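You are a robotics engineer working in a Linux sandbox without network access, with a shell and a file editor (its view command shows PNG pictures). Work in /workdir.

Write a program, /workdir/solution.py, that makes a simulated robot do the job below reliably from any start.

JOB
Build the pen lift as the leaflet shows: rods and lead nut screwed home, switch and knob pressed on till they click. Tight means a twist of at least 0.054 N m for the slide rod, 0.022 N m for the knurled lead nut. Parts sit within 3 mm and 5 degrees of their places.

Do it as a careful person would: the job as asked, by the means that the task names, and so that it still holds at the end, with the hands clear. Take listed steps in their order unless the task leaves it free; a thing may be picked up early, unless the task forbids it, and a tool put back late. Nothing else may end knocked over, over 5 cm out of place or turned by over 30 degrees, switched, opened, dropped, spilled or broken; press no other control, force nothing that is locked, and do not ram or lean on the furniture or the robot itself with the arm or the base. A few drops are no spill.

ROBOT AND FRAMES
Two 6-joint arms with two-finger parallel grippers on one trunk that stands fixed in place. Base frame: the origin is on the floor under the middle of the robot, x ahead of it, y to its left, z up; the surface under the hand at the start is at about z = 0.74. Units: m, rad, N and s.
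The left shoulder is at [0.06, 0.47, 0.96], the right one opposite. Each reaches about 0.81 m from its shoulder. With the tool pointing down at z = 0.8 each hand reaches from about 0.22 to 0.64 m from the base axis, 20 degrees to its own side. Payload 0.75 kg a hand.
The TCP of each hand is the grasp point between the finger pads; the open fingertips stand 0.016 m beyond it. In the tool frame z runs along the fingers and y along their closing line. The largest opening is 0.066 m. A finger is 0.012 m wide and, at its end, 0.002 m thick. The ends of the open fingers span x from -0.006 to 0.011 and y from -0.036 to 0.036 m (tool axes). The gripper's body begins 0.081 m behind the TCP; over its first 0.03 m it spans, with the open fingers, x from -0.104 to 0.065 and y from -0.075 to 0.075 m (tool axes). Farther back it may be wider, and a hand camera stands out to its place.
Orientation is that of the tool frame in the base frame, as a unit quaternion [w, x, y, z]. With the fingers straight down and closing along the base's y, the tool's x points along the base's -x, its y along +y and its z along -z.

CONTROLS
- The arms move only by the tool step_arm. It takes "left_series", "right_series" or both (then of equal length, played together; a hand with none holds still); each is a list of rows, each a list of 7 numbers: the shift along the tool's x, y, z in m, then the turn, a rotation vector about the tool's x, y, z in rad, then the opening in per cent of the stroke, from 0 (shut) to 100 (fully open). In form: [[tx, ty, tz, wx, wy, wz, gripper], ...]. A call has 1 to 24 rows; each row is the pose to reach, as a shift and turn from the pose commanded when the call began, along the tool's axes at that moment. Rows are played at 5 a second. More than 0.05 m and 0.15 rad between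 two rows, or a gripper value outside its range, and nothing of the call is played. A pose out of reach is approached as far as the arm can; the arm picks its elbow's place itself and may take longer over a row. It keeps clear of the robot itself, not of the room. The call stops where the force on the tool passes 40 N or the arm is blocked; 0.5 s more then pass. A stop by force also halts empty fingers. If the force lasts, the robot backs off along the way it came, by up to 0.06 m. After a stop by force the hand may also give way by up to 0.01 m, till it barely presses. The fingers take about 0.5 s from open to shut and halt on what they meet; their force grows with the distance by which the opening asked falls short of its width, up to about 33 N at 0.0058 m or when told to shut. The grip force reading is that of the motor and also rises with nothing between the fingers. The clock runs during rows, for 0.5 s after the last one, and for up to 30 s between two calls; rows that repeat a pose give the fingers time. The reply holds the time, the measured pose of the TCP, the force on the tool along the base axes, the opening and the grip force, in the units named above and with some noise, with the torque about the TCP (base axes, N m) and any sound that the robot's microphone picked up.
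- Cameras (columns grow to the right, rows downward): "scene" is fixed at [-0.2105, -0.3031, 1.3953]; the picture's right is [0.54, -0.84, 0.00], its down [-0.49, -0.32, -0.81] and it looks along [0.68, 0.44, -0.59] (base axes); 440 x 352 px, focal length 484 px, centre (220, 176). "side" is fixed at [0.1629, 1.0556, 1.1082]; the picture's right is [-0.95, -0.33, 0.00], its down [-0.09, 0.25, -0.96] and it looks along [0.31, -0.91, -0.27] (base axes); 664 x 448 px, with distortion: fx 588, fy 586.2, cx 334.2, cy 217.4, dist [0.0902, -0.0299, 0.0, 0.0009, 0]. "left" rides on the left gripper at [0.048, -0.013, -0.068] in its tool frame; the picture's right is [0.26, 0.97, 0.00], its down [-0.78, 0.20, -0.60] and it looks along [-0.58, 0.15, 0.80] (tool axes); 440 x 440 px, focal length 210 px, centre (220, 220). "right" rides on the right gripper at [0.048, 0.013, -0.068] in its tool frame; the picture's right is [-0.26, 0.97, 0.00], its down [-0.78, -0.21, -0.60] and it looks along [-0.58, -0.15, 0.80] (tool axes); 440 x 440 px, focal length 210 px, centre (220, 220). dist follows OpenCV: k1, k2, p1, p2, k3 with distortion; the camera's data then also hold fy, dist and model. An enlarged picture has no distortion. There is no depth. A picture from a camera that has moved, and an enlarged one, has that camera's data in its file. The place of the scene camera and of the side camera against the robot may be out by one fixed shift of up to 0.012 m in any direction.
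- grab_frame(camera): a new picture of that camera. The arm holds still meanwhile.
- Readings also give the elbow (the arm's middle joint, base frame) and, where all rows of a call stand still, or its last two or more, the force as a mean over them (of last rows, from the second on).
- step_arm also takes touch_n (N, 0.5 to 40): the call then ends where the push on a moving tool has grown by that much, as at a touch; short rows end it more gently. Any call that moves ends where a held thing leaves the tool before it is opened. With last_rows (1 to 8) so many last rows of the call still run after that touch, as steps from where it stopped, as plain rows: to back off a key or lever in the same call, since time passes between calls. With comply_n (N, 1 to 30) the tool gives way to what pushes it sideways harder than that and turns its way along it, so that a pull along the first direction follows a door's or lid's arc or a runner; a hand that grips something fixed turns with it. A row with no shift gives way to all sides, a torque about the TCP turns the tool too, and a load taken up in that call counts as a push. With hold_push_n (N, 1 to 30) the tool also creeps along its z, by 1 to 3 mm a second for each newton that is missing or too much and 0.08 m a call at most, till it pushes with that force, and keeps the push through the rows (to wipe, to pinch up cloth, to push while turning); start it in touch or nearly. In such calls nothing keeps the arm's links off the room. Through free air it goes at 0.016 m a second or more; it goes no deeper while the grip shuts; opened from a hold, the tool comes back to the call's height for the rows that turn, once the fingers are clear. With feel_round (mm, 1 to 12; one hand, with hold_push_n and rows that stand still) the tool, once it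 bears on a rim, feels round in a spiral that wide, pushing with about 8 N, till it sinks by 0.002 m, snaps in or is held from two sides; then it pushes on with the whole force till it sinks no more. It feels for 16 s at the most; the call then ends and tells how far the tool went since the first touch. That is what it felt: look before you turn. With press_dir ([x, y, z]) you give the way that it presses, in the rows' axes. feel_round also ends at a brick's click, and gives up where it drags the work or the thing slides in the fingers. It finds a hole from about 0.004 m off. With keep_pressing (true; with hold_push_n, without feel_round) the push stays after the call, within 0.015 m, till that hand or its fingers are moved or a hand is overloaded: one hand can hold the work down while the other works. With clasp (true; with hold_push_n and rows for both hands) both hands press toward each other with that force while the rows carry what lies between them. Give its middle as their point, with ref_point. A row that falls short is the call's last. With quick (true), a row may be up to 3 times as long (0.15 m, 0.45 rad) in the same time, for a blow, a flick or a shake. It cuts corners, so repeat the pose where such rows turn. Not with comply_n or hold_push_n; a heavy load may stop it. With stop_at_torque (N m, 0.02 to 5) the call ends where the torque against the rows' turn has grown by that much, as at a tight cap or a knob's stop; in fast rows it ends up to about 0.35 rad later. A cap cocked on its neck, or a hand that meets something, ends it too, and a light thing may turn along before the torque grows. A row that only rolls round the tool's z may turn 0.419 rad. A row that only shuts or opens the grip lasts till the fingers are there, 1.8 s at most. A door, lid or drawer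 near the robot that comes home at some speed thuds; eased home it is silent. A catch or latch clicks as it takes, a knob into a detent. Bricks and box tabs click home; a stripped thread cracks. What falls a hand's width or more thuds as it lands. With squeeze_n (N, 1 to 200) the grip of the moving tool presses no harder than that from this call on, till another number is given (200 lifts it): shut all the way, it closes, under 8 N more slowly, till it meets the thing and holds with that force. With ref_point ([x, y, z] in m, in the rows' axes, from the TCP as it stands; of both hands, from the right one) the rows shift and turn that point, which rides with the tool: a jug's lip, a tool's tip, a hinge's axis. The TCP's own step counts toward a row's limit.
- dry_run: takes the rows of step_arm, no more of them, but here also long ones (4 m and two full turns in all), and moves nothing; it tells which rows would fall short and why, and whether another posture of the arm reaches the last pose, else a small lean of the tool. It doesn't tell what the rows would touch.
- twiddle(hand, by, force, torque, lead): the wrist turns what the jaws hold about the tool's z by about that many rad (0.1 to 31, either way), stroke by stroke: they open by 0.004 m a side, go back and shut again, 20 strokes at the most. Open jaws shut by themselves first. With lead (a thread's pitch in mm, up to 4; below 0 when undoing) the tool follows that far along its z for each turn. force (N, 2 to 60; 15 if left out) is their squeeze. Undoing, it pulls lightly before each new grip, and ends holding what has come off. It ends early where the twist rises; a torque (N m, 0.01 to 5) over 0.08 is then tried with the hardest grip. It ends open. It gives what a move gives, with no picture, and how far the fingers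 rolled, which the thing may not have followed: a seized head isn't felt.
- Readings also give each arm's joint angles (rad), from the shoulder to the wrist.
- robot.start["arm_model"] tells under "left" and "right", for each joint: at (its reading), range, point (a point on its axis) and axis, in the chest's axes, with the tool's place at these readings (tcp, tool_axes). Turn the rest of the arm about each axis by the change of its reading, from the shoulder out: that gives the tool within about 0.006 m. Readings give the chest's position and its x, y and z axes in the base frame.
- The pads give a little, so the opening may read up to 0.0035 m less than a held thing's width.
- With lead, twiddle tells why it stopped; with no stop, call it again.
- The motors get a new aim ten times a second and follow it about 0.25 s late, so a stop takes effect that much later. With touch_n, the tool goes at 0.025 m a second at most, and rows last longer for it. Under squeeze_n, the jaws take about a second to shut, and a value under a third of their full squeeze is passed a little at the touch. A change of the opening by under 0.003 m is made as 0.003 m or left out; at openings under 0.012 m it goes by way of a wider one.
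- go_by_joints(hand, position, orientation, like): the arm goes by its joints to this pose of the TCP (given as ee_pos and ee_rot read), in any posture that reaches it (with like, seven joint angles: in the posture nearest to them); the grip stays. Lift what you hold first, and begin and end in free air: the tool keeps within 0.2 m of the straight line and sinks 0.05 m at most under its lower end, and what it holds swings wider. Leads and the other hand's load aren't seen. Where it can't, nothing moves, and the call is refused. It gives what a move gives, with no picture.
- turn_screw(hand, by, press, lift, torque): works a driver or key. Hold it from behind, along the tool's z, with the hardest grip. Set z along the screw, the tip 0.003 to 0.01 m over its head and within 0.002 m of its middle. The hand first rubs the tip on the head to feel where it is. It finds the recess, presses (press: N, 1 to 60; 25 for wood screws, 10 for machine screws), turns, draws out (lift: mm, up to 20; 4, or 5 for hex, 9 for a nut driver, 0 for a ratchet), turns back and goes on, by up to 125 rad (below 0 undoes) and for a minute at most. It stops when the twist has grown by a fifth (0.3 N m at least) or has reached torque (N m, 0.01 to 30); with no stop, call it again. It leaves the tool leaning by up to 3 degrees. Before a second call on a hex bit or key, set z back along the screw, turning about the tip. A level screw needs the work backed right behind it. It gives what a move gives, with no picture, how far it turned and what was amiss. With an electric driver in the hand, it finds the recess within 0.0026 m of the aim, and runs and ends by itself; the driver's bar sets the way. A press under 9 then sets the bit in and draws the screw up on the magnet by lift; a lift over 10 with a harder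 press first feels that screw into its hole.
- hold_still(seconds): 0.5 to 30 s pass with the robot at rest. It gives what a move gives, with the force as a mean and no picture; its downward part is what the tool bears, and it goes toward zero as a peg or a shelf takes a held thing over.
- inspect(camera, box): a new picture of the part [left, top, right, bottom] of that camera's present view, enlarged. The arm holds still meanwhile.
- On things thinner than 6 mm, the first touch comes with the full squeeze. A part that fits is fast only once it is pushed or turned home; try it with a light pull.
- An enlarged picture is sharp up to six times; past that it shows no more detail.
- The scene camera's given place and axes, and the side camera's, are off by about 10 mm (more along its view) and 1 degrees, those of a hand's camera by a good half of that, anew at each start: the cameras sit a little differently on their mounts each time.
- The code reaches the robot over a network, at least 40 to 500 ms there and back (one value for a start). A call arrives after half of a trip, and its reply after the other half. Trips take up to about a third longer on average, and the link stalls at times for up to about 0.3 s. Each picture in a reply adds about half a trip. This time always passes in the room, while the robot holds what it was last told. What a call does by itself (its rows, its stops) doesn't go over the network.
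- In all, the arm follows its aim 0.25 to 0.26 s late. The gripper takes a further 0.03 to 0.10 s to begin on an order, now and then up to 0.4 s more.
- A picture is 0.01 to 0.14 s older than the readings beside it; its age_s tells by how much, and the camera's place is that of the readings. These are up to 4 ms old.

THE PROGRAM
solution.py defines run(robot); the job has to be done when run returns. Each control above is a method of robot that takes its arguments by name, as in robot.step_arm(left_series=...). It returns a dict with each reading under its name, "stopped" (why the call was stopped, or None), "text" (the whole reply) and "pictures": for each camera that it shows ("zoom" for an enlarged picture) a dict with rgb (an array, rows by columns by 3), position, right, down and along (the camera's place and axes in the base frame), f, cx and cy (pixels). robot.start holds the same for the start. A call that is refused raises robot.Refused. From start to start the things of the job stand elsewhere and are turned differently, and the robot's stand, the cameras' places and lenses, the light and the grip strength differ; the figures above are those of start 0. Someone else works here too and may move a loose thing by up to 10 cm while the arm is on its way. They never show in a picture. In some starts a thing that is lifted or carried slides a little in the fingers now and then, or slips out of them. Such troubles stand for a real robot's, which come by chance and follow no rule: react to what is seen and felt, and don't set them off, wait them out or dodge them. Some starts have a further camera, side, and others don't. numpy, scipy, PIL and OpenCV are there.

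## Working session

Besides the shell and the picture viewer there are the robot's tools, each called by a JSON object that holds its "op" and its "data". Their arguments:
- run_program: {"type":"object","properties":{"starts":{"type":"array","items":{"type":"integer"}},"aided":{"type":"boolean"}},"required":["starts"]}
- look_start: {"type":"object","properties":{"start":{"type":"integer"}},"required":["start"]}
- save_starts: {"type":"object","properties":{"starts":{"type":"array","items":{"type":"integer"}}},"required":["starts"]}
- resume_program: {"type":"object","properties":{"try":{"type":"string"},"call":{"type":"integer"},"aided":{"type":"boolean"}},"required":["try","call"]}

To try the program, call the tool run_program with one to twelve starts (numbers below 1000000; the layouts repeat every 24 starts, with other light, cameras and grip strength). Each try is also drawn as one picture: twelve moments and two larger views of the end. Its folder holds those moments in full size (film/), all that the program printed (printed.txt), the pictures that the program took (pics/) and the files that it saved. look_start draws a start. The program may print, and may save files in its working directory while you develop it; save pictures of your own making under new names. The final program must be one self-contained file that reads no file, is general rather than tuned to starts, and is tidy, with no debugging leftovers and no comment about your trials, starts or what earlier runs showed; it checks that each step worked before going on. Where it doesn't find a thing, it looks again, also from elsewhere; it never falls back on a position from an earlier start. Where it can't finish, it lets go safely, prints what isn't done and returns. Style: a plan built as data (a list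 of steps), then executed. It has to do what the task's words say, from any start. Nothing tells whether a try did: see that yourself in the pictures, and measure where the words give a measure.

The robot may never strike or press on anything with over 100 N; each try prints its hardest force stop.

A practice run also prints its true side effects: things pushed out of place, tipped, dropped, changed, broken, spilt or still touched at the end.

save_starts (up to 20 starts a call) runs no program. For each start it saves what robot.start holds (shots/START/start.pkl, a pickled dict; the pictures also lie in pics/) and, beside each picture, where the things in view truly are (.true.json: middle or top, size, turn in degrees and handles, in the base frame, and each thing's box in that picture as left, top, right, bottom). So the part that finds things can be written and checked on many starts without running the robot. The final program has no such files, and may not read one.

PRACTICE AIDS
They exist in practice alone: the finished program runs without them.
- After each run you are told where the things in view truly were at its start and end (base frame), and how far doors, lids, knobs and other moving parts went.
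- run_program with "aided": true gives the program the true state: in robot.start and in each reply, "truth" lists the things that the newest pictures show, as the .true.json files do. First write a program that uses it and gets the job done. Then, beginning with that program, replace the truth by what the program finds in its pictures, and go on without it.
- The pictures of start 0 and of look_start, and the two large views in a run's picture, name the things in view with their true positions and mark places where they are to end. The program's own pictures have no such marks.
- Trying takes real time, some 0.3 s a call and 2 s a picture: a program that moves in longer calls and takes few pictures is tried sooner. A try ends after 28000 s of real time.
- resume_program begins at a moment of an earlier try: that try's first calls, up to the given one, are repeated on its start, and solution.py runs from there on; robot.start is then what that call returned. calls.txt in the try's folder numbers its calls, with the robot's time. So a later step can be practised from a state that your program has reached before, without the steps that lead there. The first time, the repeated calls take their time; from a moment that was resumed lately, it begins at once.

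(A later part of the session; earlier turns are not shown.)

```bash
cd /workdir && cat src/j_find.py
```

```text
# ---------------------------------------------------------------- finding the parts

# Ranges of log(red / green), log(blue / green) and log(green), each taken relative to the mat's.
COLOURS = {
    "mat": [(-0.07, 0.07), (-0.07, 0.07), (-0.9, 0.6)],
    "grey": [(0.14, 0.33), (-0.03, 0.24), (-0.8, 2.0)],
    "dark": [(0.06, 0.45), (-0.12, 0.35), (-5.0, -0.55)],
    "orange": [(0.64, 3.0), (-3.0, -0.22), (-3.0, 1.0)],
    "brass": [(0.2, 0.55), (-3.0, -0.47), (-3.0, 1.0)],
    "red": [(0.42, 3.0), (-0.08, 0.5), (-3.0, 1.0)],
    "blue": [(-3.0, 0.2), (0.42, 3.0), (-3.0, 1.0)],
    "green": [(-3.0, -0.17), (-3.0, -0.13), (-3.0, 1.0)],
}


def hues(rgb):
    r, g, b = np.moveaxis(np.log(rgb + np.float32(3)), -1, 0)
    return np.stack([r - g, b - g, g], -1)


def mat_hue(views):
    """The commonest greenish colour in these views."""
    found = hues(np.vstack([view.smooth[view.free][::37] for view in views]))
    return np.median(found[(found[:, 0] < -0.08) & (found[:, 1] < 0.1)], axis=0)


def tint(view):
    """Notes the mat's colour in a view, and for each pixel which of the colours it has (one bit each)."""
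    tints = hues(view.smooth) - view.arm.mat
    mat = tints[view.free & (np.abs(tints[..., :2]).max(2) < 0.06)]
    brighter = np.float32([0, 0, np.percentile(mat[:, 2], 60) if len(mat) > 4000 else 0])
    view.mat = view.arm.mat + brighter
    view.colours = np.packbits([share_of(tints - brighter, name) > 0.5 for name in COLOURS], 0, "little")[0]
    return view


def patches(view, colour):
    return (view.colours >> list(COLOURS).index(colour) & 1).astype(np.float32)


def share_of(tints, *colours):
    """How well each pixel matches one of the colours, from 0 to 1."""
    channels = cv2.split(tints)
    outside = [np.max([np.maximum(low - c, c - high) for c, (low, high) in zip(channels, COLOURS[name])], 0)
               for name in colours]
    return np.clip(1 - np.min(outside, 0) / 0.06, 0, 1)


def find_leaflet(views, level, middle):
    """The leaflet's pose: it leans back from its foot, behind the gap between the boards."""
    along = np.linspace(-0.2, 0.2, 21)
    sheet = [[x, y, 0] for x in along for y in (0.006, 0.015)] + [[x, y, 0] for x in (-0.203, 0.203) for y in along[11:]]
    around = [[x, y, 0] for x in along for y in (-0.008, -0.02)] + [[x, y, 0] for x in (-0.222, 0.222) for y in along[11:]]
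    poses = [frame([x, middle + y, level], turn(EZ * (yaw - np.pi / 2)) @ turn(EX * np.pi / 3))
             for x in np.arange(0.48, 0.8, 0.01) for y in np.arange(-0.15, 0.15, 0.02)
             for yaw in np.arange(-0.24, 0.25, 0.04)]
    paper = votes(views, [patches(view, "grey") for view in views],
                  np.array([apply(pose, sheet + around) for pose in poses]))
    pose = poses[np.argmax(paper[:, :len(sheet)].mean(1) - paper[:, len(sheet):].mean(1))]
    return Fit(views, leaflet_shape(), pose, spread(10, 0.3, 2, 0.5), reach=12 * MM, pivot=np.zeros(3)).pose


def paint_over(image, view, points, value=0):
    """Fills the picture's outline of some points with a value, and a margin along that outline with zeros."""
    uv = view.project(points[view.depth(points) > 0.02])
    if len(uv):
        hull = cv2.convexHull(uv.round().astype(np.int32))
        cv2.polylines(cv2.fillConvexPoly(image, hull, value), [hull], True, 0, int(view.f / 100))
    return image


def unexplained(view, bench, colours):
    """The share of these colours in a view, but for the known things that have them.

    Grey counts on the base's grey plate only where it is not plain.
    """
    total, light = 0, view.smooth[..., 1]
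    for colour in colours:
        share = patches(view, colour)
        for base in [thing for thing in bench.things if thing.kind is BASE and colour == "grey"]:
            top = apply(base.pose, np.array([[x, y, 14] for x in (-79, 79) for y in (-49, 49)]) * MM)
            varied = cv2.morphologyEx(light, cv2.MORPH_GRADIENT, np.ones((int(view.f / 50) | 1,) * 2)) > 0.3 * light
            on_plate = paint_over(0 * share, view, top, 1) * varied * share
            share = paint_over(share, view, apply(base.pose, BASE.shape.skins[0])) + on_plate
        (holders, board), _, (sheet, leaflet) = bench.fixtures
        known = [(sheet.points, leaflet)] + [(skin, board) for skin in holders.skins[1:4] if colour in ("grey", "dark")]
        known += [(skin, t.pose) for t in bench.things if t.hold is None and colour in (*t.kind.colours, t.kind.seal)
                  for skin in t.kind.shape.skins[t.kind is BASE:]]
        for skin, pose in known:
            paint_over(share, view, apply(pose, skin))
        total = np.maximum(total, share)
    return cv2.morphologyEx(np.uint8(255 * total), cv2.MORPH_OPEN, np.ones((3, 3)))


def blobs(views, bench, kind):
    """Places where the views agree on a patch of a part's colours and size, the clearest first."""
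    images = [unexplained(view, bench, kind.colours + [kind.seal] * bool(kind.seal)) for view in views]
    grid, best = table_grid(bench.CELL, bench.level), 0
    width = int(np.median(np.ptp(kind.shape.bounds, axis=0)) / bench.CELL)
    blur = 0.55 * kind.span / bench.CELL
    for z in np.array([9, 16, 23, 31, 40]) * MM:
        share = (votes(views, images, grid + EZ * z) / 255) ** 2
        share = cv2.morphologyEx(share, cv2.MORPH_TOPHAT, np.ones((width + 3,) * 2))
        best = np.maximum(best, cv2.GaussianBlur(share, (0, 0), blur) - cv2.GaussianBlur(share, (0, 0), 3 * blur))
    globals()["BEST"] = best  #D
    ground = bench.bare | (bench.gaps(balls_at(frame(EZ * 0.012), grid.reshape(-1, 3)), table=False)
                           < 0.012).reshape(bench.bare.shape)
    ground = cv2.morphologyEx(ground.astype(np.uint8), cv2.MORPH_CLOSE, np.ones((width + 8 | 1,) * 2)) > 0
    ground &= ndimage.binary_erosion(np.outer(bench.bare.mean(1) > 0.2, bench.bare.mean(0) > 0.1), iterations=4)
    on_sheet = apply(inv(bench.fixtures[2][1]), grid)
    ground &= (np.abs(on_sheet[..., 0]) > 0.215) | (on_sheet[..., 2] > -0.01)
    for thing in [t for t in bench.loose() if t.kind.radius > kind.radius / 2]:
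        ground &= np.linalg.norm((grid - thing.middle)[..., :2], axis=2) > 0.011
    peaks = (best == ndimage.maximum_filter(best, 5 if kind.radius < 0.03 else 11)) & (best > 0.02) & ground
    return list(grid[peaks][np.argsort(-best[peaks])][:12 if kind.radius < 0.03 else 6])


def attitudes(kind, posture):
    """The ways in which a part may be turned when it is standing, lying or leaning on something."""
    count = 36 if kind.radius > 0.05 else 24 if kind.folds else 12
    headings = [turn(EZ * 2 * np.pi * i / count) for i in range(count)]
    if posture == "standing":
        return headings[:count // kind.folds] if kind.folds else [np.eye(3)]
    if posture == "lying":
        tips = [EX * np.pi / 2] + [EY * np.pi / 2] * (kind is SWITCH) + [EX * 0.4, EX * 0.8] * (kind.radius < 0.03)
        tips += [EX * np.pi] * (kind.height < 0.05 and not kind.flips)
    elif kind in (BRIDGE, CARRIAGE):
        tips = [EY * (flat + 0.16 * i) for flat in (0, np.pi) for i in (-3, -2, -1, 1, 2, 3)]
    else:
        tips = [EX * (np.pi / 2 + 0.16 * i) for i in range(-5, 6) if i]
    return [R @ turn(tip) for tip in tips for R in headings]


def is_reversed(views, pose, screens):
    """Whether the two ends of a slide rod fit these views better with its pose turned end for end."""
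    support = [sum(best_fit([view], ROD.shape.near(EZ * z, 16 * MM), [guess], spread(2, 0.3), 4 * MM, screens,
                            cell=0.35 * MM).support for view in views for z in (0, ROD.height))
               for guess in (pose, end_for_end(ROD, pose))]
    log("ends", *support)  #D
    return support[1] > support[0] + 0.03


def best_views(views, centre, radius, screens, most):
    """The views that show a place sharply, wholly and from different sides."""
    ring = centre + radius * np.array([heading(a) for a in range(6)] + [0 * EZ] * 3)
    merits, sides = [], unit(np.array([view.pose[:3, 3] for view in views]) - centre)
    for view, side in zip(views, sides):
        shown = view.shows(view.project(ring))
        for shape, at in screens if shown.any() else ():
            shown &= ~shape.hides(apply(inv(at), view.pose[:3, 3]), apply(inv(at), ring + 0.012 * side))
        merits.append(shown.mean() ** 3 * min(view.f * MM / max(view.depth(centre), 0.05), 3) * side[2] ** 2)
    merits, chosen = np.array(merits), []
    while len(chosen) < most and merits.max() > 0.05 + 0.15 * (len(chosen) > 1) * (chosen and chosen[0][0] or 0):
        i = merits.argmax()
        chosen.append((merits[i], views[i]))
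        merits *= np.minimum(np.linalg.norm(sides - sides[i], axis=1) / 0.5, 1)
    return [view for _, view in chosen]


class Sighting:
    """The pose near a place in which a kind of part best explains the colours and edges of several views."""
    PAD = 22

    def __init__(self, views, bench, kind, place):
        self.kind, self.level, self.place = kind, bench.level, place
        self.cell = max(0.8 * MM, kind.radius / 50)
        self.score, self.pose = -1.0, None
        self.centre = place + EZ * (kind.middle[2] + 8 * MM)
        self.screens = [(shape, pose) for shape, pose in bench.solids() if norm(pose[:2, 3] - place[:2]) < 0.2]
        self.views = best_views(views, self.centre, 0.7 * kind.span, self.screens, 4)
        self.levels = bench.levels_near(place, 0.02 if kind.name in HOLDERS else kind.radius)

    @lru_cache(maxsize=1)
    def maps(self):
        """The shifts to try, their prior scores, and for each view its edges, colours and the cell of each shift."""
        kind, pad, maps = self.kind, self.PAD, []
        heights = np.arange(self.levels[0] - 2 * MM, self.level + 24 * MM, MM)
        across = np.arange(-13, 14) * self.cell
        shifts = np.stack(np.meshgrid(across, across, heights - self.level - 8 * MM), -1).reshape(-1, 3)
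        afloat = np.abs(shifts[:, 2:] + self.level + 8 * MM - self.levels).min(1)
        for view in self.views:
            cut = view.towards(self.centre, self.cell, int(1.2 * kind.radius / self.cell) + pad)
            colours = [np.pad(np.where(cut.free, share_of(hues(cut.smooth) - view.mat, *paint), np.float32(0.3)), pad)
                       for paint in [kind.colours] + [[kind.seal]] * bool(kind.seal)]
            cells = np.clip(np.round(shifts @ cut.pose[:3, :2] / self.cell) + pad, 0, 2 * pad).astype(int)
            maps.append((cut, EdgeMap(cut, 1, pad - 1), colours, cells @ [1, 2 * pad + 1]))
        return shifts, -0.06 * np.clip(afloat / (2 * MM) - 0.75, 0, 1), maps

    def colour_scores(self, cut, colours, pose):
        """How well the colour covers the faces that look up, and ends at the outline."""
        shape, back = self.kind.shape, inv(pose)
        eye, rays = apply(back, cut.pose[:3, 3]), cut.ray(np.indices(cut.size // 2).T * 2 + 0.5) @ pose[:3, :3]
        reach = shape.first_hit(eye, eye + rays.reshape(-1, 3)).reshape(rays.shape[:2])
        covered = np.isfinite(reach)
        hits = eye + rays[covered] * reach[covered, None]
        up = shape.distance(hits + pose[2, :3] * MM) > 0.5 * MM
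        paint = np.full(covered.shape, -1)
        paint[covered] = np.where(up, bool(self.kind.seal) & (np.hypot(*hits.T[:2]) < 8 * MM), -1)
        filled = ndimage.binary_fill_holes(covered).astype(np.float32)
        around = cv2.dilate(filled, np.ones((5, 5))) - filled
        total = 0
        for index, colour in enumerate(colours):
            kernel = np.float32((paint == index) / max(up.sum(), 1) - 0.6 * around / max(around.sum(), 1))
            kernel = cv2.resize(kernel / 4, tuple(cut.size.tolist()), interpolation=cv2.INTER_NEAREST)
            total = total + cv2.matchTemplate(colour, kernel, cv2.TM_CCORR)
        return total

    def consider(self, R):
        kind = self.kind
        pose = frame(self.place - R @ kind.middle * [1, 1, 0] + EZ * (8 * MM - (kind.shape.skin @ R[2]).min()), R)
        shifts, prior, maps = self.maps()
        total = prior + 0.03 * (R[2, 2] > 0.999)
        for cut, edges, colour, cells in maps:
            scores = edges.scores(*visible_edges(cut, kind.shape, pose)[2:], 90) + 0.4 * self.colour_scores(cut, colour, pose)
            total += (scores + cv2.dilate(scores, np.ones((3, 3)))).ravel()[cells] / 2 / max(len(maps), 2)
        if total.max() > self.score:
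            self.score, self.pose = float(total.max()), shifted(pose, shifts[total.argmax()])

    def search(self, posture):
        for R in attitudes(self.kind, posture):
            self.consider(R)
        return self

    def climb(self):
        for step in (4, 4, 2, 1):
            for axis in np.diag([1, 1, 3 if self.kind is MOTOR else 1])[:3 if self.kind.folds else 2]:
                R = self.pose[:3, :3]
                for sign in (1, -1):
                    self.consider(R @ turn(axis * sign * step * self.cell / self.kind.radius))
        return self

    def right_way_round(self, pose):
        """Fits a pose; a part whose two ends look much alike is tried the other way round too."""
        kind = self.kind
        pose, evidence = joint_fit(self.views, kind.shape, pose, self.screens)
        if kind is ROD and is_reversed(self.views, pose, self.screens):
            return end_for_end(kind, pose)
        if kind.flips or kind.height > 0.02:
            return pose
        over = nudged(pose, np.r_[0, 0, 0, pose[:3, 1] * np.pi], apply(pose, kind.middle))
        over, rival = joint_fit(self.views, kind.shape, over, self.screens)
        self.flip = round(evidence), round(rival), round(pose[2, 2], 1)  #D
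        return over if rival * (1 + 0.15 * over[2, 2]) > evidence else pose

    def refined(self, bench):
        """The fitted pose; set flat and down on the mat or board, unless the part leans on something."""
        kind = self.kind
        for holder in bench.holders(kind):
            if norm((holder - self.place)[:2]) < MM:
                return frame(holder)
        pose = self.right_way_round(self.climb().pose)
        up, middle = pose[2, :3], apply(pose, kind.middle)
        face = up * (np.abs(up) == np.abs(up).max()) if kind.folds or abs(up[2]) > 0.7 else up * [1, 1, 0]
        propped = bench.gaps(np.r_[middle, 0][None], far=0.1, table=False)[0] < kind.radius
        self.raw = np.degrees(angle_between(up, face))  #D
        if not propped or angle_between(up, face) < (0.33 if kind.radius < 0.03 else 0.04):
            pose = nudged(pose, np.r_[0, 0, 0, turn_vector(swing(pose[:3, :3] @ face, EZ))], middle)
        skin = apply(pose, kind.shape.skin)
        afloat = min((skin[:, 2].min() - level for level in self.levels), key=abs)
        over_board = skin[bench.off_boards(skin) < -4 * MM, 2].min(initial=np.inf) - self.level - BOARD_TOP
        return plainest(kind, shifted(pose, -EZ * min(afloat * (afloat < 2.8 * MM), over_board)))


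def label_shares(views, pose):
    """For each side of the motor, how sure it is that the label is there (up to 1) or not (down to -1)."""
    shares = []
    for side in range(4):
        face = pose @ frame(R=turn(EZ * side * np.pi / 2))
        middle = apply(face, np.array([[x, -21, z] for x in (-7, 0, 7) for z in (16, 19, 22)]) * MM)
        edge = apply(face, np.array([[x, -21, z] for x in (-15, 15) for z in (16, 19, 22)]) * MM)
        total, weight = 0.0, 0.3
        for view in views:
            pixels = -face[:3, 1] @ unit(view.pose[:3, 3] - middle[4]) * view.f * MM / max(view.depth(middle[4]), 0.05)
            if pixels > 0.25 and view.shows(view.project(edge)).all():
                inner, outer = (np.median(view.sample(view.project(points))[:, 1]) + 3 for points in (middle, edge))
                total += pixels ** 2 * np.clip(np.log(inner / outer) / 0.25 - 1, -1, 1)
                weight += pixels ** 2
                globals().setdefault("LAB", []).append((side, pixels, np.log(inner) - view.mat[2], np.log(inner / outer)))  #D
        shares.append(total / weight)
    return np.array(shares)


def turn_to_label(motor, views):
    """Turns the motor's pose so that the label is on its front; True if it was."""
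    shares = label_shares(views, motor.pose)
    log("label", shares * 10)  #D
    motor.pose = motor.pose @ frame(R=turn(EZ * np.pi / 2 * shares.argmax()))
    return shares.argmax() == 0


# The postures in the order of search, with the scores at which a part is worth a closer look, and is taken as found.
SCORES = [("in its holder", 0.55, 0.55), ("standing", 0.9, 0.9), ("lying", 0.45, 0.76), ("leaning", 0.7, 0.78)]
SEARCH_ORDER = [[BASE], [MOTOR], [CARRIAGE], [BRIDGE], [PEN, ROD],
                [SLEEVE, BUSH, NUT, SWITCH, BUMPER, BEARING, KNOB, WEIGHT]]


def find_parts(views, bench, order=SEARCH_ORDER):
    """Adds the missing parts that the views show to the bench; returns the doubtful ones."""
    def is_open(kind, pose):
        others = [t for t in bench.things if t.hold is None and t.kind.radius > kind.radius / 2]
        return bench.lacks(kind) and all(other.distance(apply(pose, kind.middle)) > MM for other in others)

    def cuts_pen_lift(kind, pose):
        sunk = [t.kind.shape.distance(apply(inv(t.pose) @ pose, kind.shape.skin)) < -2 * MM for t in bench.fitted()]
        return kind.radius > 0.03 and np.any(sunk, 0).mean() > 0.04

    def holders_of(kind):
        return [place for place in bench.filled_holders(kind) if is_open(kind, frame(place))]

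    def sightings_at(places, kind):
        return [s for s in (Sighting(views, bench, kind, place) for place in places) if s.views]

    def sightings_of(kind, posture):
        if posture == "in its holder":
            return [s.search("standing") for s in sightings_at([p - EZ * BOARD_TOP for p in holders_of(kind)], kind)]
        found = sightings_at(bench.fallen + blobs(views, bench, kind), kind)
        if posture == "standing":
            return [s.search(posture) for s in found]
        if posture == "leaning":
            found = [s for s in found if kind.radius > 0.03 and bench.gaps(np.r_[s.place, 0][None], table=False) < 0.03][:3]
        elif kind.name not in HOLDERS:
            found = [s.search("standing") for s in found]
            found = found[:4] + sorted(found[4:], key=lambda s: -s.score)[:3]
        return [s.search(posture).climb() for s in found]

    doubtful = []
    for kinds in order:
        unsure = []
        for posture, maybe, enough in SCORES:
            sightings = [s for kind in kinds if bench.lacks(kind) for s in sightings_of(kind, posture)]
            for sighting in sorted(sightings, key=lambda s: -s.score):
                kind, pose = sighting.kind, sighting.pose
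                globals().setdefault("ALL", []).append((posture, kind.name, sighting.score, apply(pose, kind.middle)))  #D
                if sighting.score > enough and is_open(kind, pose) and not cuts_pen_lift(kind, pose):
                    if posture == "standing" and kind.radius < 0.03:
                        sighting.search("lying")
                    bench.things.append(Thing(kind, sighting.refined(bench)))
                    bench.things[-1].score = sighting.score, len(sighting.views), getattr(sighting, "raw", 0), getattr(sighting, "flip", "")  #D
                elif sighting.score > maybe:
                    unsure.append(sighting)
        unsure.sort(key=lambda s: -s.score)
        for kind in kinds:
            doubtful += [Thing(kind, frame(place)) for place in holders_of(kind)]
            doubtful += [Thing(kind, s.pose) for s in unsure if s.kind is kind and is_open(kind, s.pose)][:2]
    return doubtful
```

```bash
cd /workdir && cat src/k_look.py; cat exp/rec.py exp/e15.py exp/e18.py
```

```text
# ---------------------------------------------------------------- looking over the table

# For each hand: the point of the table it points at, its turn about itself and its lean to the side.
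VANTAGES = {
    "right": [(0.33, -0.32, 0, 0), (0.55, -0.32, 1.0, 0), (0.66, -0.24, -0.3, 0), (0.57, -0.1, -1.0, 0),
              (0.35, -0.1, -2.2, 0.3), (0.42, -0.12, -0.7, -0.3), (0.45, 0.08, 0.8, 0), (0.42, -0.1, 2.3, 0.2)],
    "left": [(0.35, 0.1, 0, 0), (0.56, 0.1, 1.0, 0), (0.57, 0.3, -1.0, 0), (0.35, 0.3, -2.2, 0.3),
             (0.35, 0.5, -1.2, -0.3), (0.58, 0.48, 0, 0), (0.68, 0.52, -0.8, 0), (0.55, 0.66, 1.2, 0),
             (0.42, 0.42, 2.4, 0.3), (0.45, 0.2, 2.2, -0.3)],
}


def vantage(arm, x, y, roll, side):
    """A tool pose high over the table that points at a spot, leaning outward as far as the reach demands."""
    spot = np.array([x, y, TABLE])
    out = np.arctan2(*(spot - arm.kin.shoulder)[1::-1])
    for lean in np.arange(0, 1.2, 0.05):
        R = turn(heading(out) * side - heading(out + np.pi / 2) * lean) @ tool_axes(out + np.pi + roll)
        pose = frame(spot - R[:, 2] * max(0.25, 0.245 / -R[2, 2]), R)
        if arm.joints_for(pose, 0.96) is not None:
            break
    return pose


class Surveyor:
    """Moves the arms about and keeps the bench up to date with what their cameras see."""

    def __init__(self, robot):
        self.robot = robot
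        self.left, self.right = self.arms = [Arm(robot, "left"), Arm(robot, "right")]
        self.bench = Bench()

    def park(self, arm):
        place = frame([0.3, 1.2 * arm.kin.shoulder[1], 1.03], tool_axes(np.pi))
        if norm(arm.pose[:3, 3] - place[:3, 3]) > 0.05:
            self.move(arm, place)

    def move(self, arm, goal):
        if not arm.aim_known:
            arm.restate_aim()
        arm.follow(self.bench.route(arm, goal, arm.load))

    def travel(self, arm, goal, opening=None):
        """Moves a hand with the other one out of the way; its fingers close up before it, and open after it."""
        self.park(self.right if arm is self.left else self.left)
        opening = arm.opening if opening is None else opening
        arm.opening = min(opening, arm.opening) if arm.pose[2, 3] > self.bench.level + 0.2 else arm.opening
        self.move(arm, goal)
        if opening != arm.opening:
            arm.grip(opening)

    def overview(self, near=None):
        """Views of the whole table, or of the part of it round a point."""
        views = []
        for arm in (self.right, self.left):
            for x, y, roll, side in VANTAGES[arm.hand]:
                if near is None or norm(near[:2] - [x, y]) < 0.22:
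                    self.travel(arm, vantage(arm, x, y, roll, side), STROKE)
                    size = arm.whole.size[0]
                    views += [arm.look(), arm.look_in((size / 2, size / 4), size / 2) if near is None else arm.look(near, 0.13)]
            if arm.mat is None:
                arm.mat = mat_hue([view for view in views if view.arm is arm])
        return [tint(view) for view in views]

    def close_ups(self, things):
        """Enlarged views of each of these things from several sides."""
        lenses, views = [], []
        for arm in (self.left, self.right):
            for spot in VANTAGES[arm.hand][::-1]:
                lenses.append(arm.lens(vantage(arm, *spot)))
                lenses[-1].arm, lenses[-1].things = arm, []
        for thing in things:
            most = 5 if thing.kind is MOTOR else 2 if thing.kind.span > 0.05 else 3
            for lens in best_views(lenses, thing.middle, thing.kind.span + 5 * MM, self.bench.solids(thing), most):
                lens.things.append(thing)
        for lens in lenses:
            if lens.things:
                self.travel(lens.arm, lens.pose @ inv(lens.arm.mount), STROKE)
                views += [tint(lens.arm.look(thing.middle, thing.kind.span + 25 * MM)) for thing in lens.things]
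        return views

    def search(self, views):
        """Finds the missing parts in these views, and makes sure of each one from close by."""
        bench, before, examined = self.bench, list(self.bench.things), []
        for last in (False, False, True):
            known = list(bench.things)
            new = find_parts(views, bench) + bench.things[len(known):]
            log("found", *["%s %.2f;" % (t.kind.name, getattr(t, "score", [0])[0]) for t in new])  #D
            new = [t for t in new if all(norm(t.middle - place) > 0.015 for place in examined)]
            if last or not new:
                break
            examined += [t.middle for t in new]
            views = views + self.close_ups(new)
            bench.things = [t for t in bench.things if t not in new]
        for motor in set(bench.loose(MOTOR)) - set(before):
            turn_to_label(motor, views)

    def look_for(self, kind, near=None):
        for place in [near] * (near is not None) + [None]:
            if self.bench.lacks(kind):
                self.search(self.overview(place))

    def front_views(self, point):
        """Looks at a point of the pen lift from the front, from one side after another; yields each fit of the whole."""
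        arm, bench = self.left, self.bench
        for side in (-0.3, 0.3, -0.9):
            azimuth = yaw_of(bench.base.pose) - np.pi / 2 + side
            R = tool_axes(azimuth, -0.4)
            pose = frame(apply(bench.base.pose, point) + 0.125 * heading(azimuth) + 0.15 * EZ - R @ arm.mount[:3, 3], R)
            poses = [shifted(pose, EZ * lift) for lift in (0, 0.025, 0.05, 0.08)]
            pose = next((p for p in poses if (bench.room(arm, [p], STROKE) or 0) > 0.012), None)
            if pose is not None:
                self.travel(arm, pose, 0.05)
                shape = bench.assembly()
                view = arm.look_at(apply(bench.base.pose, shape.skin), 10 * MM)
                guesses = [bench.base.pose @ frame(R=turn(EZ * yaw)) for yaw in (0, -0.04, 0.04, -0.09, 0.09)]
                fit = best_fit([view], shape, guesses, spread(5, 0.01, 2, 0.1), 15 * MM, bench.solids(*bench.fitted()), cell=MM)
                show("front", view, shape, fit, bench.base.pose)  #D
                if fit.support > 0.35:
                    bench.move_base(upright(*fit.pose[:2, 3], bench.level, yaw_of(fit.pose)))
                    yield Fit([view], shape, fit.pose, spread(3, 0.5), reach=MM, screens=bench.solids(*bench.fitted()))

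    def find_base(self):
        bench = self.bench
        if next(self.front_views(np.array([0, 0, 0.04])), None) is None:
            views, things = self.overview(bench.base.pose[:3, 3]), bench.things
            bench.things = bench.loose()
            found = find_parts(views, bench, [[BASE]]) + bench.loose(BASE)
            bench.things = things
            if not found:
                raise Trouble("the base is not to be seen")
            bench.move_base(upright(*found[0].pose[:2, 3], bench.level, yaw_of(found[0].pose)))

    def height_in_place(self, thing, seat, highest):
        """How far over its seat a part is seen, and the view that shows it; None if it isn't there."""
        kind, best = thing.kind, None
        for whole in self.front_views(apply(seat, kind.middle)):
            place, screens = whole.pose @ seat, [(self.bench.assembly(), whole.pose)]
            for top in (15 * MM, highest + 6 * MM):
                skin = apply(place, kind.shape.skin)
                view = self.left.look_at(np.vstack([skin, skin + EZ * top]), 10 * MM)
                fits = [Fit([view], kind.shape, shifted(place, EZ * z), spread(0.4, 0.5, 2, 3), reach=1.2 * MM, screens=screens)
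                        for z in np.arange(0, top, 3 * MM)]
                fit = max(fits, key=lambda f: f.support - min(4 * abs(f.pose[2, 3] - place[2, 3]), 0.06))
                show("placed " + kind.name, view, kind.shape, fit, place)  #D
                if fit.support > (best[0] if best else 0.33):
                    best = fit.support, (fit.pose - place)[2, 3], view.seen_from(thing.pose @ inv(fit.pose) @ view.pose)
                if fit.support > 0.45:
                    return best[1:]
        return best and best[1:]

    def survey(self):
        """Calibrates both arms on the boards and the base, and finds the leaflet and the parts."""
        bench, views = self.bench, self.overview()
        wholes, board = views[::2], board_shape()

        def recalibrate(sightings, marks, looseness=1.0):
            marks, disagreement = calibrate(self.arms, sightings, marks, looseness)
            log("calibrated", len(sightings), disagreement, self.left.offsets * 1e3, self.right.offsets * 1e3)  #D
            for view in views:
                view.pose = view.arm.pose_at(view.q) @ view.arm.mount
            bench.level = marks[0][2, 3]
            bench.fixtures[:2] = zip((holder_board_shape(), peg_board_shape()), marks)
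            return marks

        marks = find_boards(wholes, TABLE)
        marks = recalibrate(rough_sightings(wholes, board, marks), marks, 4)
        for error in (5, 3):
            marks = recalibrate(fine_sightings(views, [board, board], marks, error), marks)
        bench.fixtures.append((leaflet_shape(), find_leaflet(wholes, bench.level, (marks[0] + marks[1])[1, 3] / 2)))
        bench.bare = votes(wholes, [patches(view, "mat") for view in wholes],
                           table_grid(bench.CELL, bench.level)) > 0.6
        find_parts(views, bench, [[BASE]])
        if bench.lacks(BASE):
            raise Trouble("the base is not to be seen")
        bench.base = bench.things[0]
        bench.base.seat = np.eye(4)
        marks.append(bench.base.pose)
        bench.move_base(recalibrate(fine_sightings(views, [board, board, BASE.shape], marks, 3), marks)[2])
        self.search(views)

import pickle, os, traceback, resource
np.set_printoptions(precision=1,suppress=True,linewidth=200)
REC=None
class Rec:
    """dev only: logs every call and reply"""
    def __init__(s, robot):
        global REC; REC=s
        s.r=robot; s.start=robot.start; s.Refused=robot.Refused; s.tag=''; s.n=0; s.clock=0; s.last=robot.start; s.truth=[]
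        s.f=open('calls.pkl','wb'); pickle.dump(('start','',{},robot.start),s.f); s.log=open('log.txt','w'); os.makedirs('dbg',exist_ok=True)
    def __getattr__(s,name):
        def call(**kw):
            r=getattr(s.r,name)(**kw); s.n+=1; s.last=r; s.clock=r.get('clock',s.clock); s.truth=r.get('truth') or s.truth
            q=dict(r); q['pictures']={k:dict(p,rgb=cv2.imencode('.jpg',np.asarray(p['rgb'])[:,:,::-1],[cv2.IMWRITE_JPEG_QUALITY,97,cv2.IMWRITE_JPEG_SAMPLING_FACTOR,cv2.IMWRITE_JPEG_SAMPLING_FACTOR_444])[1]) for k,p in (r.get('pictures') or {}).items()}
            pickle.dump((name,s.tag,kw,q),s.f); s.f.flush()
            extra={k:v for k,v in r.items() if not k.startswith(('left_','right_','chest','left joints','right joints','stopped in','stops so far')) and k not in('text','clock','truth','pictures','arm_model') and v}
            if extra: log('   **',name,extra)
            return r
        return call
def log(*a):
    t=' '.join('%.2f'%x if isinstance(x,(float,np.floating)) else str(x) for x in a)
    if REC is None: print(t)
    else: REC.log.write('%d %ds %s\n'%(REC.n,REC.clock,t)); REC.log.flush()
def show(tag,view,shape,fit,guess):
    loc=apply(inv(fit.pose),fit.pivot) if hasattr(fit,'pivot') else np.zeros(3)
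    log(tag,'sup %.2f n %d'%(fit.support,fit.count),(apply(fit.pose,loc)-apply(guess,loc))/MM,np.degrees(turn_vector(fit.pose[:3,:3]@guess[:3,:3].T)))
    im=view.rgb[:,:,::-1].copy()
    for u in visible_edges(view,shape,fit.pose)[2]: cv2.circle(im,tuple((u*16).astype(int).tolist()),8,(255,0,255),-1,cv2.LINE_AA,4)
    if REC: pickle.dump((REC.n,tag,view.pose,guess,fit.pose,fit.support),open('fits.pkl','ab'))
    if REC: cv2.imwrite('dbg/%04d_%s.jpg'%(REC.n,tag.replace(' ','_')),im)
    else: SHOWN.append((tag,im))
SHOWN=[]; TOLD={}
KINDS={k.name:k for k in list(globals().values()) if isinstance(k,Kind)}
def state_of(B):
    b=B.bench
    return dict(arms=[{k:v for k,v in a.__dict__.items() if isinstance(v,(np.ndarray,float,int,bool,np.bool_))}|dict(load=b.things.index(a.load) if a.load else None) for a in B.arms],
        things=[(t.kind.name,{k:v for k,v in t.__dict__.items() if k!='kind'}) for t in b.things],fix=[p for s,p in b.fixtures],planned=[p for s,p in b.planned],start=B.robot.start,
        bench={k:v for k,v in b.__dict__.items() if isinstance(v,(np.ndarray,float)) or k=='emptied'},extra={k:v for k,v in B.__dict__.items() if isinstance(v,(np.ndarray,float))})
def save(B,name):
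    pickle.dump(state_of(B),open('state_%s.pkl'%name,'wb')); log('SAVED',name,'at call',REC.n,'cpu %d mem %d'%(time.process_time(),resource.getrusage(0).ru_maxrss/1e3))
def restore(robot,path):
    S=pickle.load(open(path,'rb')); now=robot.start; robot.start=S['start']; B=Builder(robot); b=B.bench; b.__dict__.update(S['bench']); B.__dict__.update(S['extra'])
    b.fixtures=list(zip([holder_board_shape(),peg_board_shape(),leaflet_shape()],S['fix']))
    for n,d in S['things']:
        t=Thing(KINDS[n],None); t.__dict__.update(d); b.things.append(t)
    b.base=b.fitted(BASE)[0]; b.planned=[(b.assembly(PLAN),p) for p in S.get('planned',[])]
    for a,d in zip(B.arms,S['arms']):
        a.__dict__.update(d); a.load=None if d['load'] is None else b.things[d['load']]; a.whole_width=None
        if now and 'left_ee_pos' in now: a.take(now)
    return B
def told(*names):
    for t in REC.truth:
        if any(n in t['name'] for n in names) and TOLD.get((t['name'],*t['centre']))!=t['yaw']:
            TOLD[(t['name'],*t['centre'])]=t['yaw']; log('   true',t['name'],t['centre'],t['yaw'],'tilt',t['tilt'],t['foot_top_z'])
def peek(B,point,r=0.06,cams=('scene','side')):
    for c in cams:
        p=B.robot.start['pictures'].get(c)
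        if not p: continue
        v=View(p,picture_pose(p)); u=v.project(point); h=max(r*v.f/v.depth(point),30)
        box=[int(max(0,u[0]-h)),int(max(0,u[1]-h)),int(min(v.size[0],u[0]+h)),int(min(v.size[1],u[1]+h))]
        if min(box[2]-box[0],box[3]-box[1])<20: continue
        cv2.imwrite('dbg/%04d_%s.jpg'%(REC.n+1,c),np.asarray(REC.inspect(camera=c,box=box)['pictures']['zoom']['rgb'])[:,:,::-1])
def fail():
    log(' | '.join(l.strip() for l in traceback.format_exc().split('\n') if l.strip() and not l.startswith('    ')).replace('File "solution.py", ',''))
_run=run
def run(robot):
    try: _run(Rec(robot))
    except Exception: fail(); print('CRASH',traceback.format_exc()[-300:])
    log('END cpu %d mem %d'%(time.process_time(),resource.getrusage(0).ru_maxrss/1e3))
DROPS={111:{'weight':1},112:{'slide rod':.9,'stop sleeve':1},119:{'motor':.5,'switch':.7,'lead nut':.7},105:{'slide rod':.5,'linear bearing':1},128:{'slide rod':.15,'carriage':.6},129:{'motor':.2,'pen':.15}}
_move=Surveyor.move
def move(self,arm,goal):
    D=DROPS.get(int(os.getcwd().split('start')[-1]),{})
    import inspect
    if arm.load and arm.load.kind.name in D and inspect.stack()[2].function=='line_up':
        s=D.pop(arm.load.kind.name); P=np.array([arm.q,*self.bench.route(arm,goal,arm.load)])
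        w=np.r_[0,np.cumsum([joint_way(d) for d in np.diff(P,axis=0)])]; k=int(np.searchsorted(w,s*w[-1]*.999))
        arm.follow([*P[1:k],np.array([np.interp(s*w[-1]*.999,w,c) for c in P.T])])
        arm.grip(arm.width+.015); arm.grip(0); log('DROPPED',arm.load.kind.name,(arm.pose@arm.load.hold)[:3,3]/MM)
        raise Trouble('test drop')
    _move(self,arm,goal)
Surveyor.move=move
_print=print
def print(*a):
    if not str(a[0]).startswith('Step') or 'Step 13' in a[0]: _print(str(a[0])[:110])
_run=run
def run(robot):
    try: _run(Rec(robot))
    except Exception: fail(); print('CRASH',traceback.format_exc()[-300:])
    log('END cpu %d mem %d'%(time.process_time(),resource.getrusage(0).ru_maxrss/1e3))
```

```bash
cd /workdir && sed -n 1,260p src/m_build.py
```

```text
# ---------------------------------------------------------------- taking parts up and setting them down

class Handler(Surveyor):
    def __init__(self, robot):
        super().__init__(robot)
        self.fitting = None

    def pick(self, grasp):
        arm, thing, kind = grasp.arm, grasp.thing, grasp.thing.kind
        log("== pick", kind.name, arm.hand, "cost", grasp.cost, "lean", np.degrees(lean_of(grasp.hold)), "tilt", np.degrees(tilt_of(thing.pose)))  #D
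        self.travel(arm, grasp.hover, grasp.opening)
        view = arm.look_at(apply(thing.pose, kind.shape.skin), 12 * MM)
        lies_flat = abs(np.sin(2 * tilt_of(thing.pose))) < 0.01 and kind.name not in HOLDERS
        doubt = spread(4, 0.5, 3, 0.5) if lies_flat else spread(4, 2, 3, 0.5)
        fit = best_fit([view], kind.shape, [thing.pose], doubt, screens=self.bench.solids(thing))
        show("hover " + kind.name, view, kind.shape, fit, thing.pose)  #D
        if fit.support < 0.3:
            self.bench.emptied.append(thing.pose[:3, 3])
            raise Trouble(f"the {kind.name} is not where it was", thing)
        if kind is ROD and is_reversed([view], fit.pose, self.bench.solids(thing)):
            thing.pose = plainest(kind, end_for_end(kind, fit.pose))
            raise Trouble(f"the {kind.name} is the other way round")
        thing.pose, goal = fit.pose, fit.pose @ inv(grasp.hold)
        if kind.folds == 0 and tilt_of(fit.pose) < 0.1:
            goal = shifted(grasp.pose, apply(goal, PADS) - apply(grasp.pose, PADS))
        arm.settle(shifted(goal, grasp.up * (grasp.over + 6 * MM)), within=1.5 * MM, tries=2)
        arm.settle(goal, within=0.8 * MM, tries=3)
        miss = apply(goal, PADS) - apply(arm.pose, PADS)  #D
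        arm.grip(0)
        log("gripped", miss / MM, arm.width / MM, arm.reply[arm.hand + "_finger_force"])  #D
        if abs(arm.width + 1.3 * MM - grasp.width) > 2.5 * MM:
            raise Trouble(f"the {kind.name} is not between the fingers", thing)
        arm.load, thing.width, thing.is_fast = thing, arm.width, False
        thing.hold = thing.first_hold = grasp.squared(inv(arm.pose) @ thing.pose)
        if kind is not BASE:
            self.withdraw(arm, 55 * MM if kind.name in HOLDERS else HOVER)
            self.check_hold(arm, 0.0)
            self.bench.emptied.append(thing.pose[:3, 3])
        return arm

    def sees_hold(self, arm, inertia=0.08):
        """Measures how the part sits in the fingers; a change counts if it fits the picture better by `inertia`."""
        thing, kind = arm.load, arm.load.kind
        if arm.width < 3 * MM:
            raise Trouble(f"the {kind.name} has slipped out of the fingers", thing)
        doubt = np.r_[np.array([3, 0.15, 3]) * MM, np.radians([1, 5, 2 if kind.folds else 0.5])]
        skin, pivot = apply(thing.hold, kind.shape.skin), apply(inv(thing.hold), PADS)
        far = [0, -5, 5, 10] + [20] * (kind.height > 0.1)
        for reach, tips, slides in ((4, (0, -0.06, 0.06, -0.15, 0.15), [0]), (10, np.r_[0:7, -6:0] * 0.1, far)):
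            view = arm.look_at(apply(arm.pose, skin[skin[:, 2] > -0.02]), (reach + 3) * MM).seen_from(arm.mount)
            guesses = [nudged(thing.hold, np.r_[0, 0, z * MM, 0, a, 0], PADS) for a in tips for z in slides]
            fit = best_fit([uncover(view, skin)], kind.shape, guesses, doubt, reach * MM, (), pivot, reach, 0.5 * MM)
            same = Fit([view], kind.shape, thing.hold, doubt / 1000, reach=MM, pivot=pivot)
            fit = same if same.support > fit.support - inertia else fit
            show("held " + kind.name, view, kind.shape, fit, thing.hold)  #D
            if fit.support > (0.4 if reach == 4 else 0.25):
                thing.hold = fit.pose
                return True
        return False

    def check_hold(self, arm, inertia=0.08):
        if not self.sees_hold(arm, inertia):
            raise Trouble(f"the {arm.load.kind.name} does not sit well in the fingers", arm.load)

    def withdraw(self, arm, height):
        """Lifts the hand straight up, as far towards this height as it reaches."""
        if not arm.aim_known:
            arm.restate_aim()
        for pose in (shifted(arm.pose, EZ * h) for h in np.arange(height, 0, -4 * MM)):
            if arm.joints_for(pose, 0.993) is not None:
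                return arm.glide(pose, step=7 * MM)

    def let_go(self, arm, gap=9 * MM):
        arm.grip(max(arm.width, arm.load.width if arm.load else 0) + gap, squeeze_n=200)
        if arm.load:
            arm.load.hold = arm.load = None

    def sighting_pose(self, arm, entry, target):
        """A pose near the entry from which the camera sees the target past the held part."""
        shape = arm.load.kind.shape
        ring = target + (24 if arm.load.kind is MOTOR else 9) * MM * np.array([heading(a * np.pi / 4) for a in range(8)])
        best = np.inf, shifted(entry, EZ * 10 * MM)
        offsets = [d * heading(a) + EZ * 0.016 for d in (0.015, 0.03, 0.045) for a in np.arange(12) * np.pi / 6]
        for pose in [shifted(entry, offset) for offset in offsets + [EZ * 0.016, EZ * 0.035]]:
            way = [blend(pose, shifted(entry, EZ * 10 * MM), s) for s in np.linspace(0, 0.9, 7)]
            room = self.bench.room(arm, way, arm.width)
            if room is None:
                continue
            held, lens = pose @ arm.load.hold, arm.lens(pose)
            hidden = np.any([other.hides(apply(inv(at), lens.pose[:3, 3]), apply(inv(at), ring + EZ * 3 * MM), MM)
                             for other, at in ((shape, held), (self.bench.assembly(), self.bench.base.pose))], 0)
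            swept = np.vstack([balls_at(at @ arm.load.hold, shape.skin) for at in way])
            room = min(room, self.bench.gaps(swept, far=0.015).min() - 2 * MM)
            cost = (10 * np.mean(hidden | ~lens.shows(lens.project(ring), 20)) + 3 * tightness(room) + 20 * (room < MM)
                    + norm((pose - entry)[:3, 3]) / 0.03 + 2 * angle_between(lens.pose[:3, 3] - target, EZ))
            best = (cost, pose) if cost < best[0] else best
        return best[1]

    def line_up(self, arm, shape, pose, place, entry):
        """Brings the held part near the entry to its place on a shape; returns the tool's pose with the part there."""
        thing, seat = arm.load, inv(pose) @ place
        mouth = seat[:3, 3] + EZ * entry
        self.travel(arm, self.sighting_pose(arm, shifted(place @ inv(thing.hold), EZ * entry), apply(pose, mouth)))
        self.check_hold(arm)
        held = [(thing.kind.shape, arm.pose @ thing.hold)]
        if thing.kind.folds:
            view = arm.look_at(apply(pose, shape.skin), 8 * MM)
            fit = best_fit([view], shape, [pose], spread(3, 0.01, 1, 0.5), 6 * MM, held)
            show("whole", view, shape, fit, pose)  #D
            pose = fit.pose if fit.support > 0.35 and fit.count > 60 else pose
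        radius = (38 if thing.kind is MOTOR else 18) * MM
        for pad, enough in ((6 * MM, 0.33), (18 * MM, 0.28)):
            view, near = arm.look(apply(pose, mouth), radius + pad - 6 * MM), shape.near(mouth, radius + 2 * (pad - 6 * MM))
            fit = best_fit([view], near, [pose], spread(pad / 3 / MM, 0.01, 0.3, 0.05), pad, held, mouth, cell=0.35 * MM)
            show("mouth " + thing.kind.name, view, near, fit, pose)  #D
            if fit.support > enough:
                return fit.pose @ seat @ inv(thing.hold)
        raise Trouble(f"the place for the {thing.kind.name} is not to be seen")

    @staticmethod
    def height(arm, home):
        """How far the held part still is above its place."""
        return ((arm.pose - home) @ arm.load.hold)[2, 3]

    def enter(self, arm, home, entry, depth):
        """Lowers the part past a height at which it may catch, feeling round with a light push if it does."""
        tip = arm.load.hold[:3, 3]
        if self.height(arm, home) > entry + 6 * MM:
            arm.glide(shifted(home, EZ * (entry + 4 * MM)), False, 7 * MM)
        arm.glide(shifted(home, EZ * (entry - 1.5 * MM)), False, 2 * MM, push=2.0)
        log("entered", entry / MM, (apply(arm.pose, tip) - apply(home, tip) - EZ * entry) / MM)  #D
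        for radius in (2.5 * MM, 4 * MM):
            if self.height(arm, home) > entry - depth:
                self.wiggle(arm, home, radius)
                log("wiggled", (apply(arm.pose, tip) - apply(home, tip) - EZ * entry) / MM)  #D
        if self.height(arm, home) > entry - depth:
            raise Trouble(f"the {arm.load.kind.name} does not go in")

    def wiggle(self, arm, home, radius):
        centre = shifted(home, EZ * (self.height(arm, home) - 1.5 * MM))
        tip = apply(centre, arm.load.hold[:3, 3])
        twist = 10 * radius * (arm.load.kind in (MOTOR, SWITCH)) + 4 * radius * (arm.load.kind is BRIDGE)
        spiral = [nudged(centre, np.r_[radius * s * heading(18 * s), EZ * twist * np.sin(29 * s)], tip)
                  for s in np.linspace(0.1, 1, 19)]
        arm.follow([arm.reach(pose) for pose in spiral + [centre]], False, arm.push)

    def slide_in(self, arm, home, entries, ends_on_thread=False):
        if len(entries) and self.height(arm, home) > entries[0]:
            arm.settle(shifted(home, EZ * (entries[0] + 5 * MM)), arm.load.hold[:3, 3], 0.7 * MM, 5)
            log("over entry", (((home - arm.pose) @ arm.load.hold)[:3, 3] + EZ * (entries[0] + 5 * MM)) / MM)  #D
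        for entry in entries:
            if self.height(arm, home) > entry - 2.5 * MM:
                self.enter(arm, home, entry, (-3.5 if ends_on_thread and entry == entries[-1] else 2.5) * MM)

    def put_down(self, arm):
        thing, bench = arm.load, self.bench
        way = way_down(bench, arm, thing, thing.hold, arm.width, self.left, thorough=True)
        if way is None:
            raise Trouble(f"there is no place to set the {thing.kind.name} down")
        log("put down", way[0], way[1][:3, 3] / MM)  #D
        if thing.kind.name in HOLDERS and way[1][2, 2] > 0.9:
            depth = (35.4 if thing.kind is ROD else 42.5) * MM
            home = self.line_up(arm, *bench.fixtures[0], way[1], depth)
            self.slide_in(arm, home, [depth, depth - 7 * MM, depth - 11 * MM])
        else:
            self.travel(arm, shifted(way[1] @ inv(thing.hold), EZ * 0.02))
            self.sees_hold(arm)
            home = way[1] @ inv(thing.hold)
        arm.glide(home, False, 5 * MM, push=1.0)
        thing.pose = plainest(thing.kind, shifted(way[1], ((arm.pose - home) @ thing.hold)[:3, 3] * [1, 1, 0]))
        bench.emptied = [place for place in bench.emptied if norm(place - thing.pose[:3, 3]) > 0.025]
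        self.let_go(arm, 12 * MM)
        self.withdraw(arm, max(HOVER, thing.pose[2, 3] + thing.kind.height - arm.pose[2, 3] + 0.025))

    def choose(self, things, step=None):
        """A grasp of one of these parts or, failing that, of a loose part that is in the way."""
        bench = self.bench
        grasp = best_grasp(bench, self.arms, [t for t in things if not any(o.covers(t) for o in bench.loose())], step)
        movable = [o for o in bench.loose() if o.kind.name not in HOLDERS or tilt_of(o.pose) > 0.5]
        neighbours = sorted((o.distance(t.middle), i) for t in things for i, o in enumerate(movable) if o is not t)
        for other in [movable[i] for distance, i in neighbours[:4] if distance < 0.12]:
            if grasp is None and best_grasp(bench, self.arms, [t for t in things if t is not other], step, other):
                grasp = best_grasp(bench, self.arms, [other])
        grasp = grasp or best_grasp(bench, self.arms, things, step)
        if grasp is None:
            self.drag_out(things[0])
            raise Trouble(f"there was no room to take the {things[0].kind.name}", things[0])
        return grasp

    def drag_out(self, thing):
        way = way_out(self.bench, self.arms, thing)
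        log("drag out", thing.kind.name, way and (way[0].hand, way[1][:3, 2], (way[2] - way[1])[:3, 3] / MM))  #D
        if way:
            arm, start, end = way
            self.travel(arm, shifted(end, EZ * HOVER), 0)
            arm.glide(shifted(end, EZ * 7 * MM))
            arm.settle(shifted(start, EZ * 7 * MM), within=1.5 * MM, tries=2)
            for pose in (start, end):
                arm.glide(pose, False, 3 * MM, push=2 + 3 * thing.kind.weight)
            self.withdraw(arm, HOVER)

    def free_hand(self, arm):
        """Lifts a hand clear, with its part if that is loose; returns a part that has fallen out of it."""
        bench, thing = self.bench, arm.load
        if thing and arm.width > 3 * MM and thing is not bench.base and not thing.turns:
            over_base = bench.base.distance(apply(arm.pose, PADS) * [1, 1, 0] + EZ * bench.level) < 0.01
            self.withdraw(arm, bench.level + (0.18 if over_base else 0.07) - (arm.pose @ thing.hold)[2, 3])
            self.fitting = None
            return None
        if thing and thing is not bench.base and not self.fitting:
            thing.pose = arm.pose @ thing.hold
            bench.emptied, bench.fallen = [], [np.r_[thing.middle[:2], bench.level]]
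        if arm.opening == 0 or thing:
            self.let_go(arm)
        if arm.pose[2, 3] < bench.level + 0.2:
            self.withdraw(arm, 0.06)
        return None if self.fitting else thing

    def recover(self, trouble):
        """Brings both hands up again, and looks for whatever is no longer where it was."""
        bench = self.bench
        lost = {trouble.thing, *[self.free_hand(arm) for arm in self.arms]} - {None, bench.base}
        for arm in self.laden():
            arm.load.troubles += 1
            if arm.load.troubles % 3:
                return
            self.put_down(arm)
        bench.things = [t for t in bench.things if t not in lost]
        for thing in lost:
            self.look_for(thing.kind, np.r_[thing.middle[:2], bench.level])
        if not lost:
            self.find_base()

    def laden(self):
        return [arm for arm in self.arms if arm.load]

    def attempt(self, action, *arguments, tries=24):
        """Repeats an action until it reports that it is done, putting things right after each trouble."""
        trouble = None
        for _ in range(tries):
            try:
                if trouble:
                    self.recover(trouble)
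                    trouble = None
                if action(*arguments):
                    return
            except (Trouble, self.robot.Refused) as error:
                print(f"Trying again: {error}.")
                fail(); peek(self, self.left.pose[:3, 3], 0.1, ("scene",))  #D
                trouble = error if isinstance(error, Trouble) else Trouble(str(error))
        raise trouble or Trouble("it takes too many moves")

    def finish(self):
        for arm in self.arms:
            for action in (self.free_hand, self.put_down, self.park):
                try:
                    if arm.load or action != self.put_down:
                        action(arm)
```

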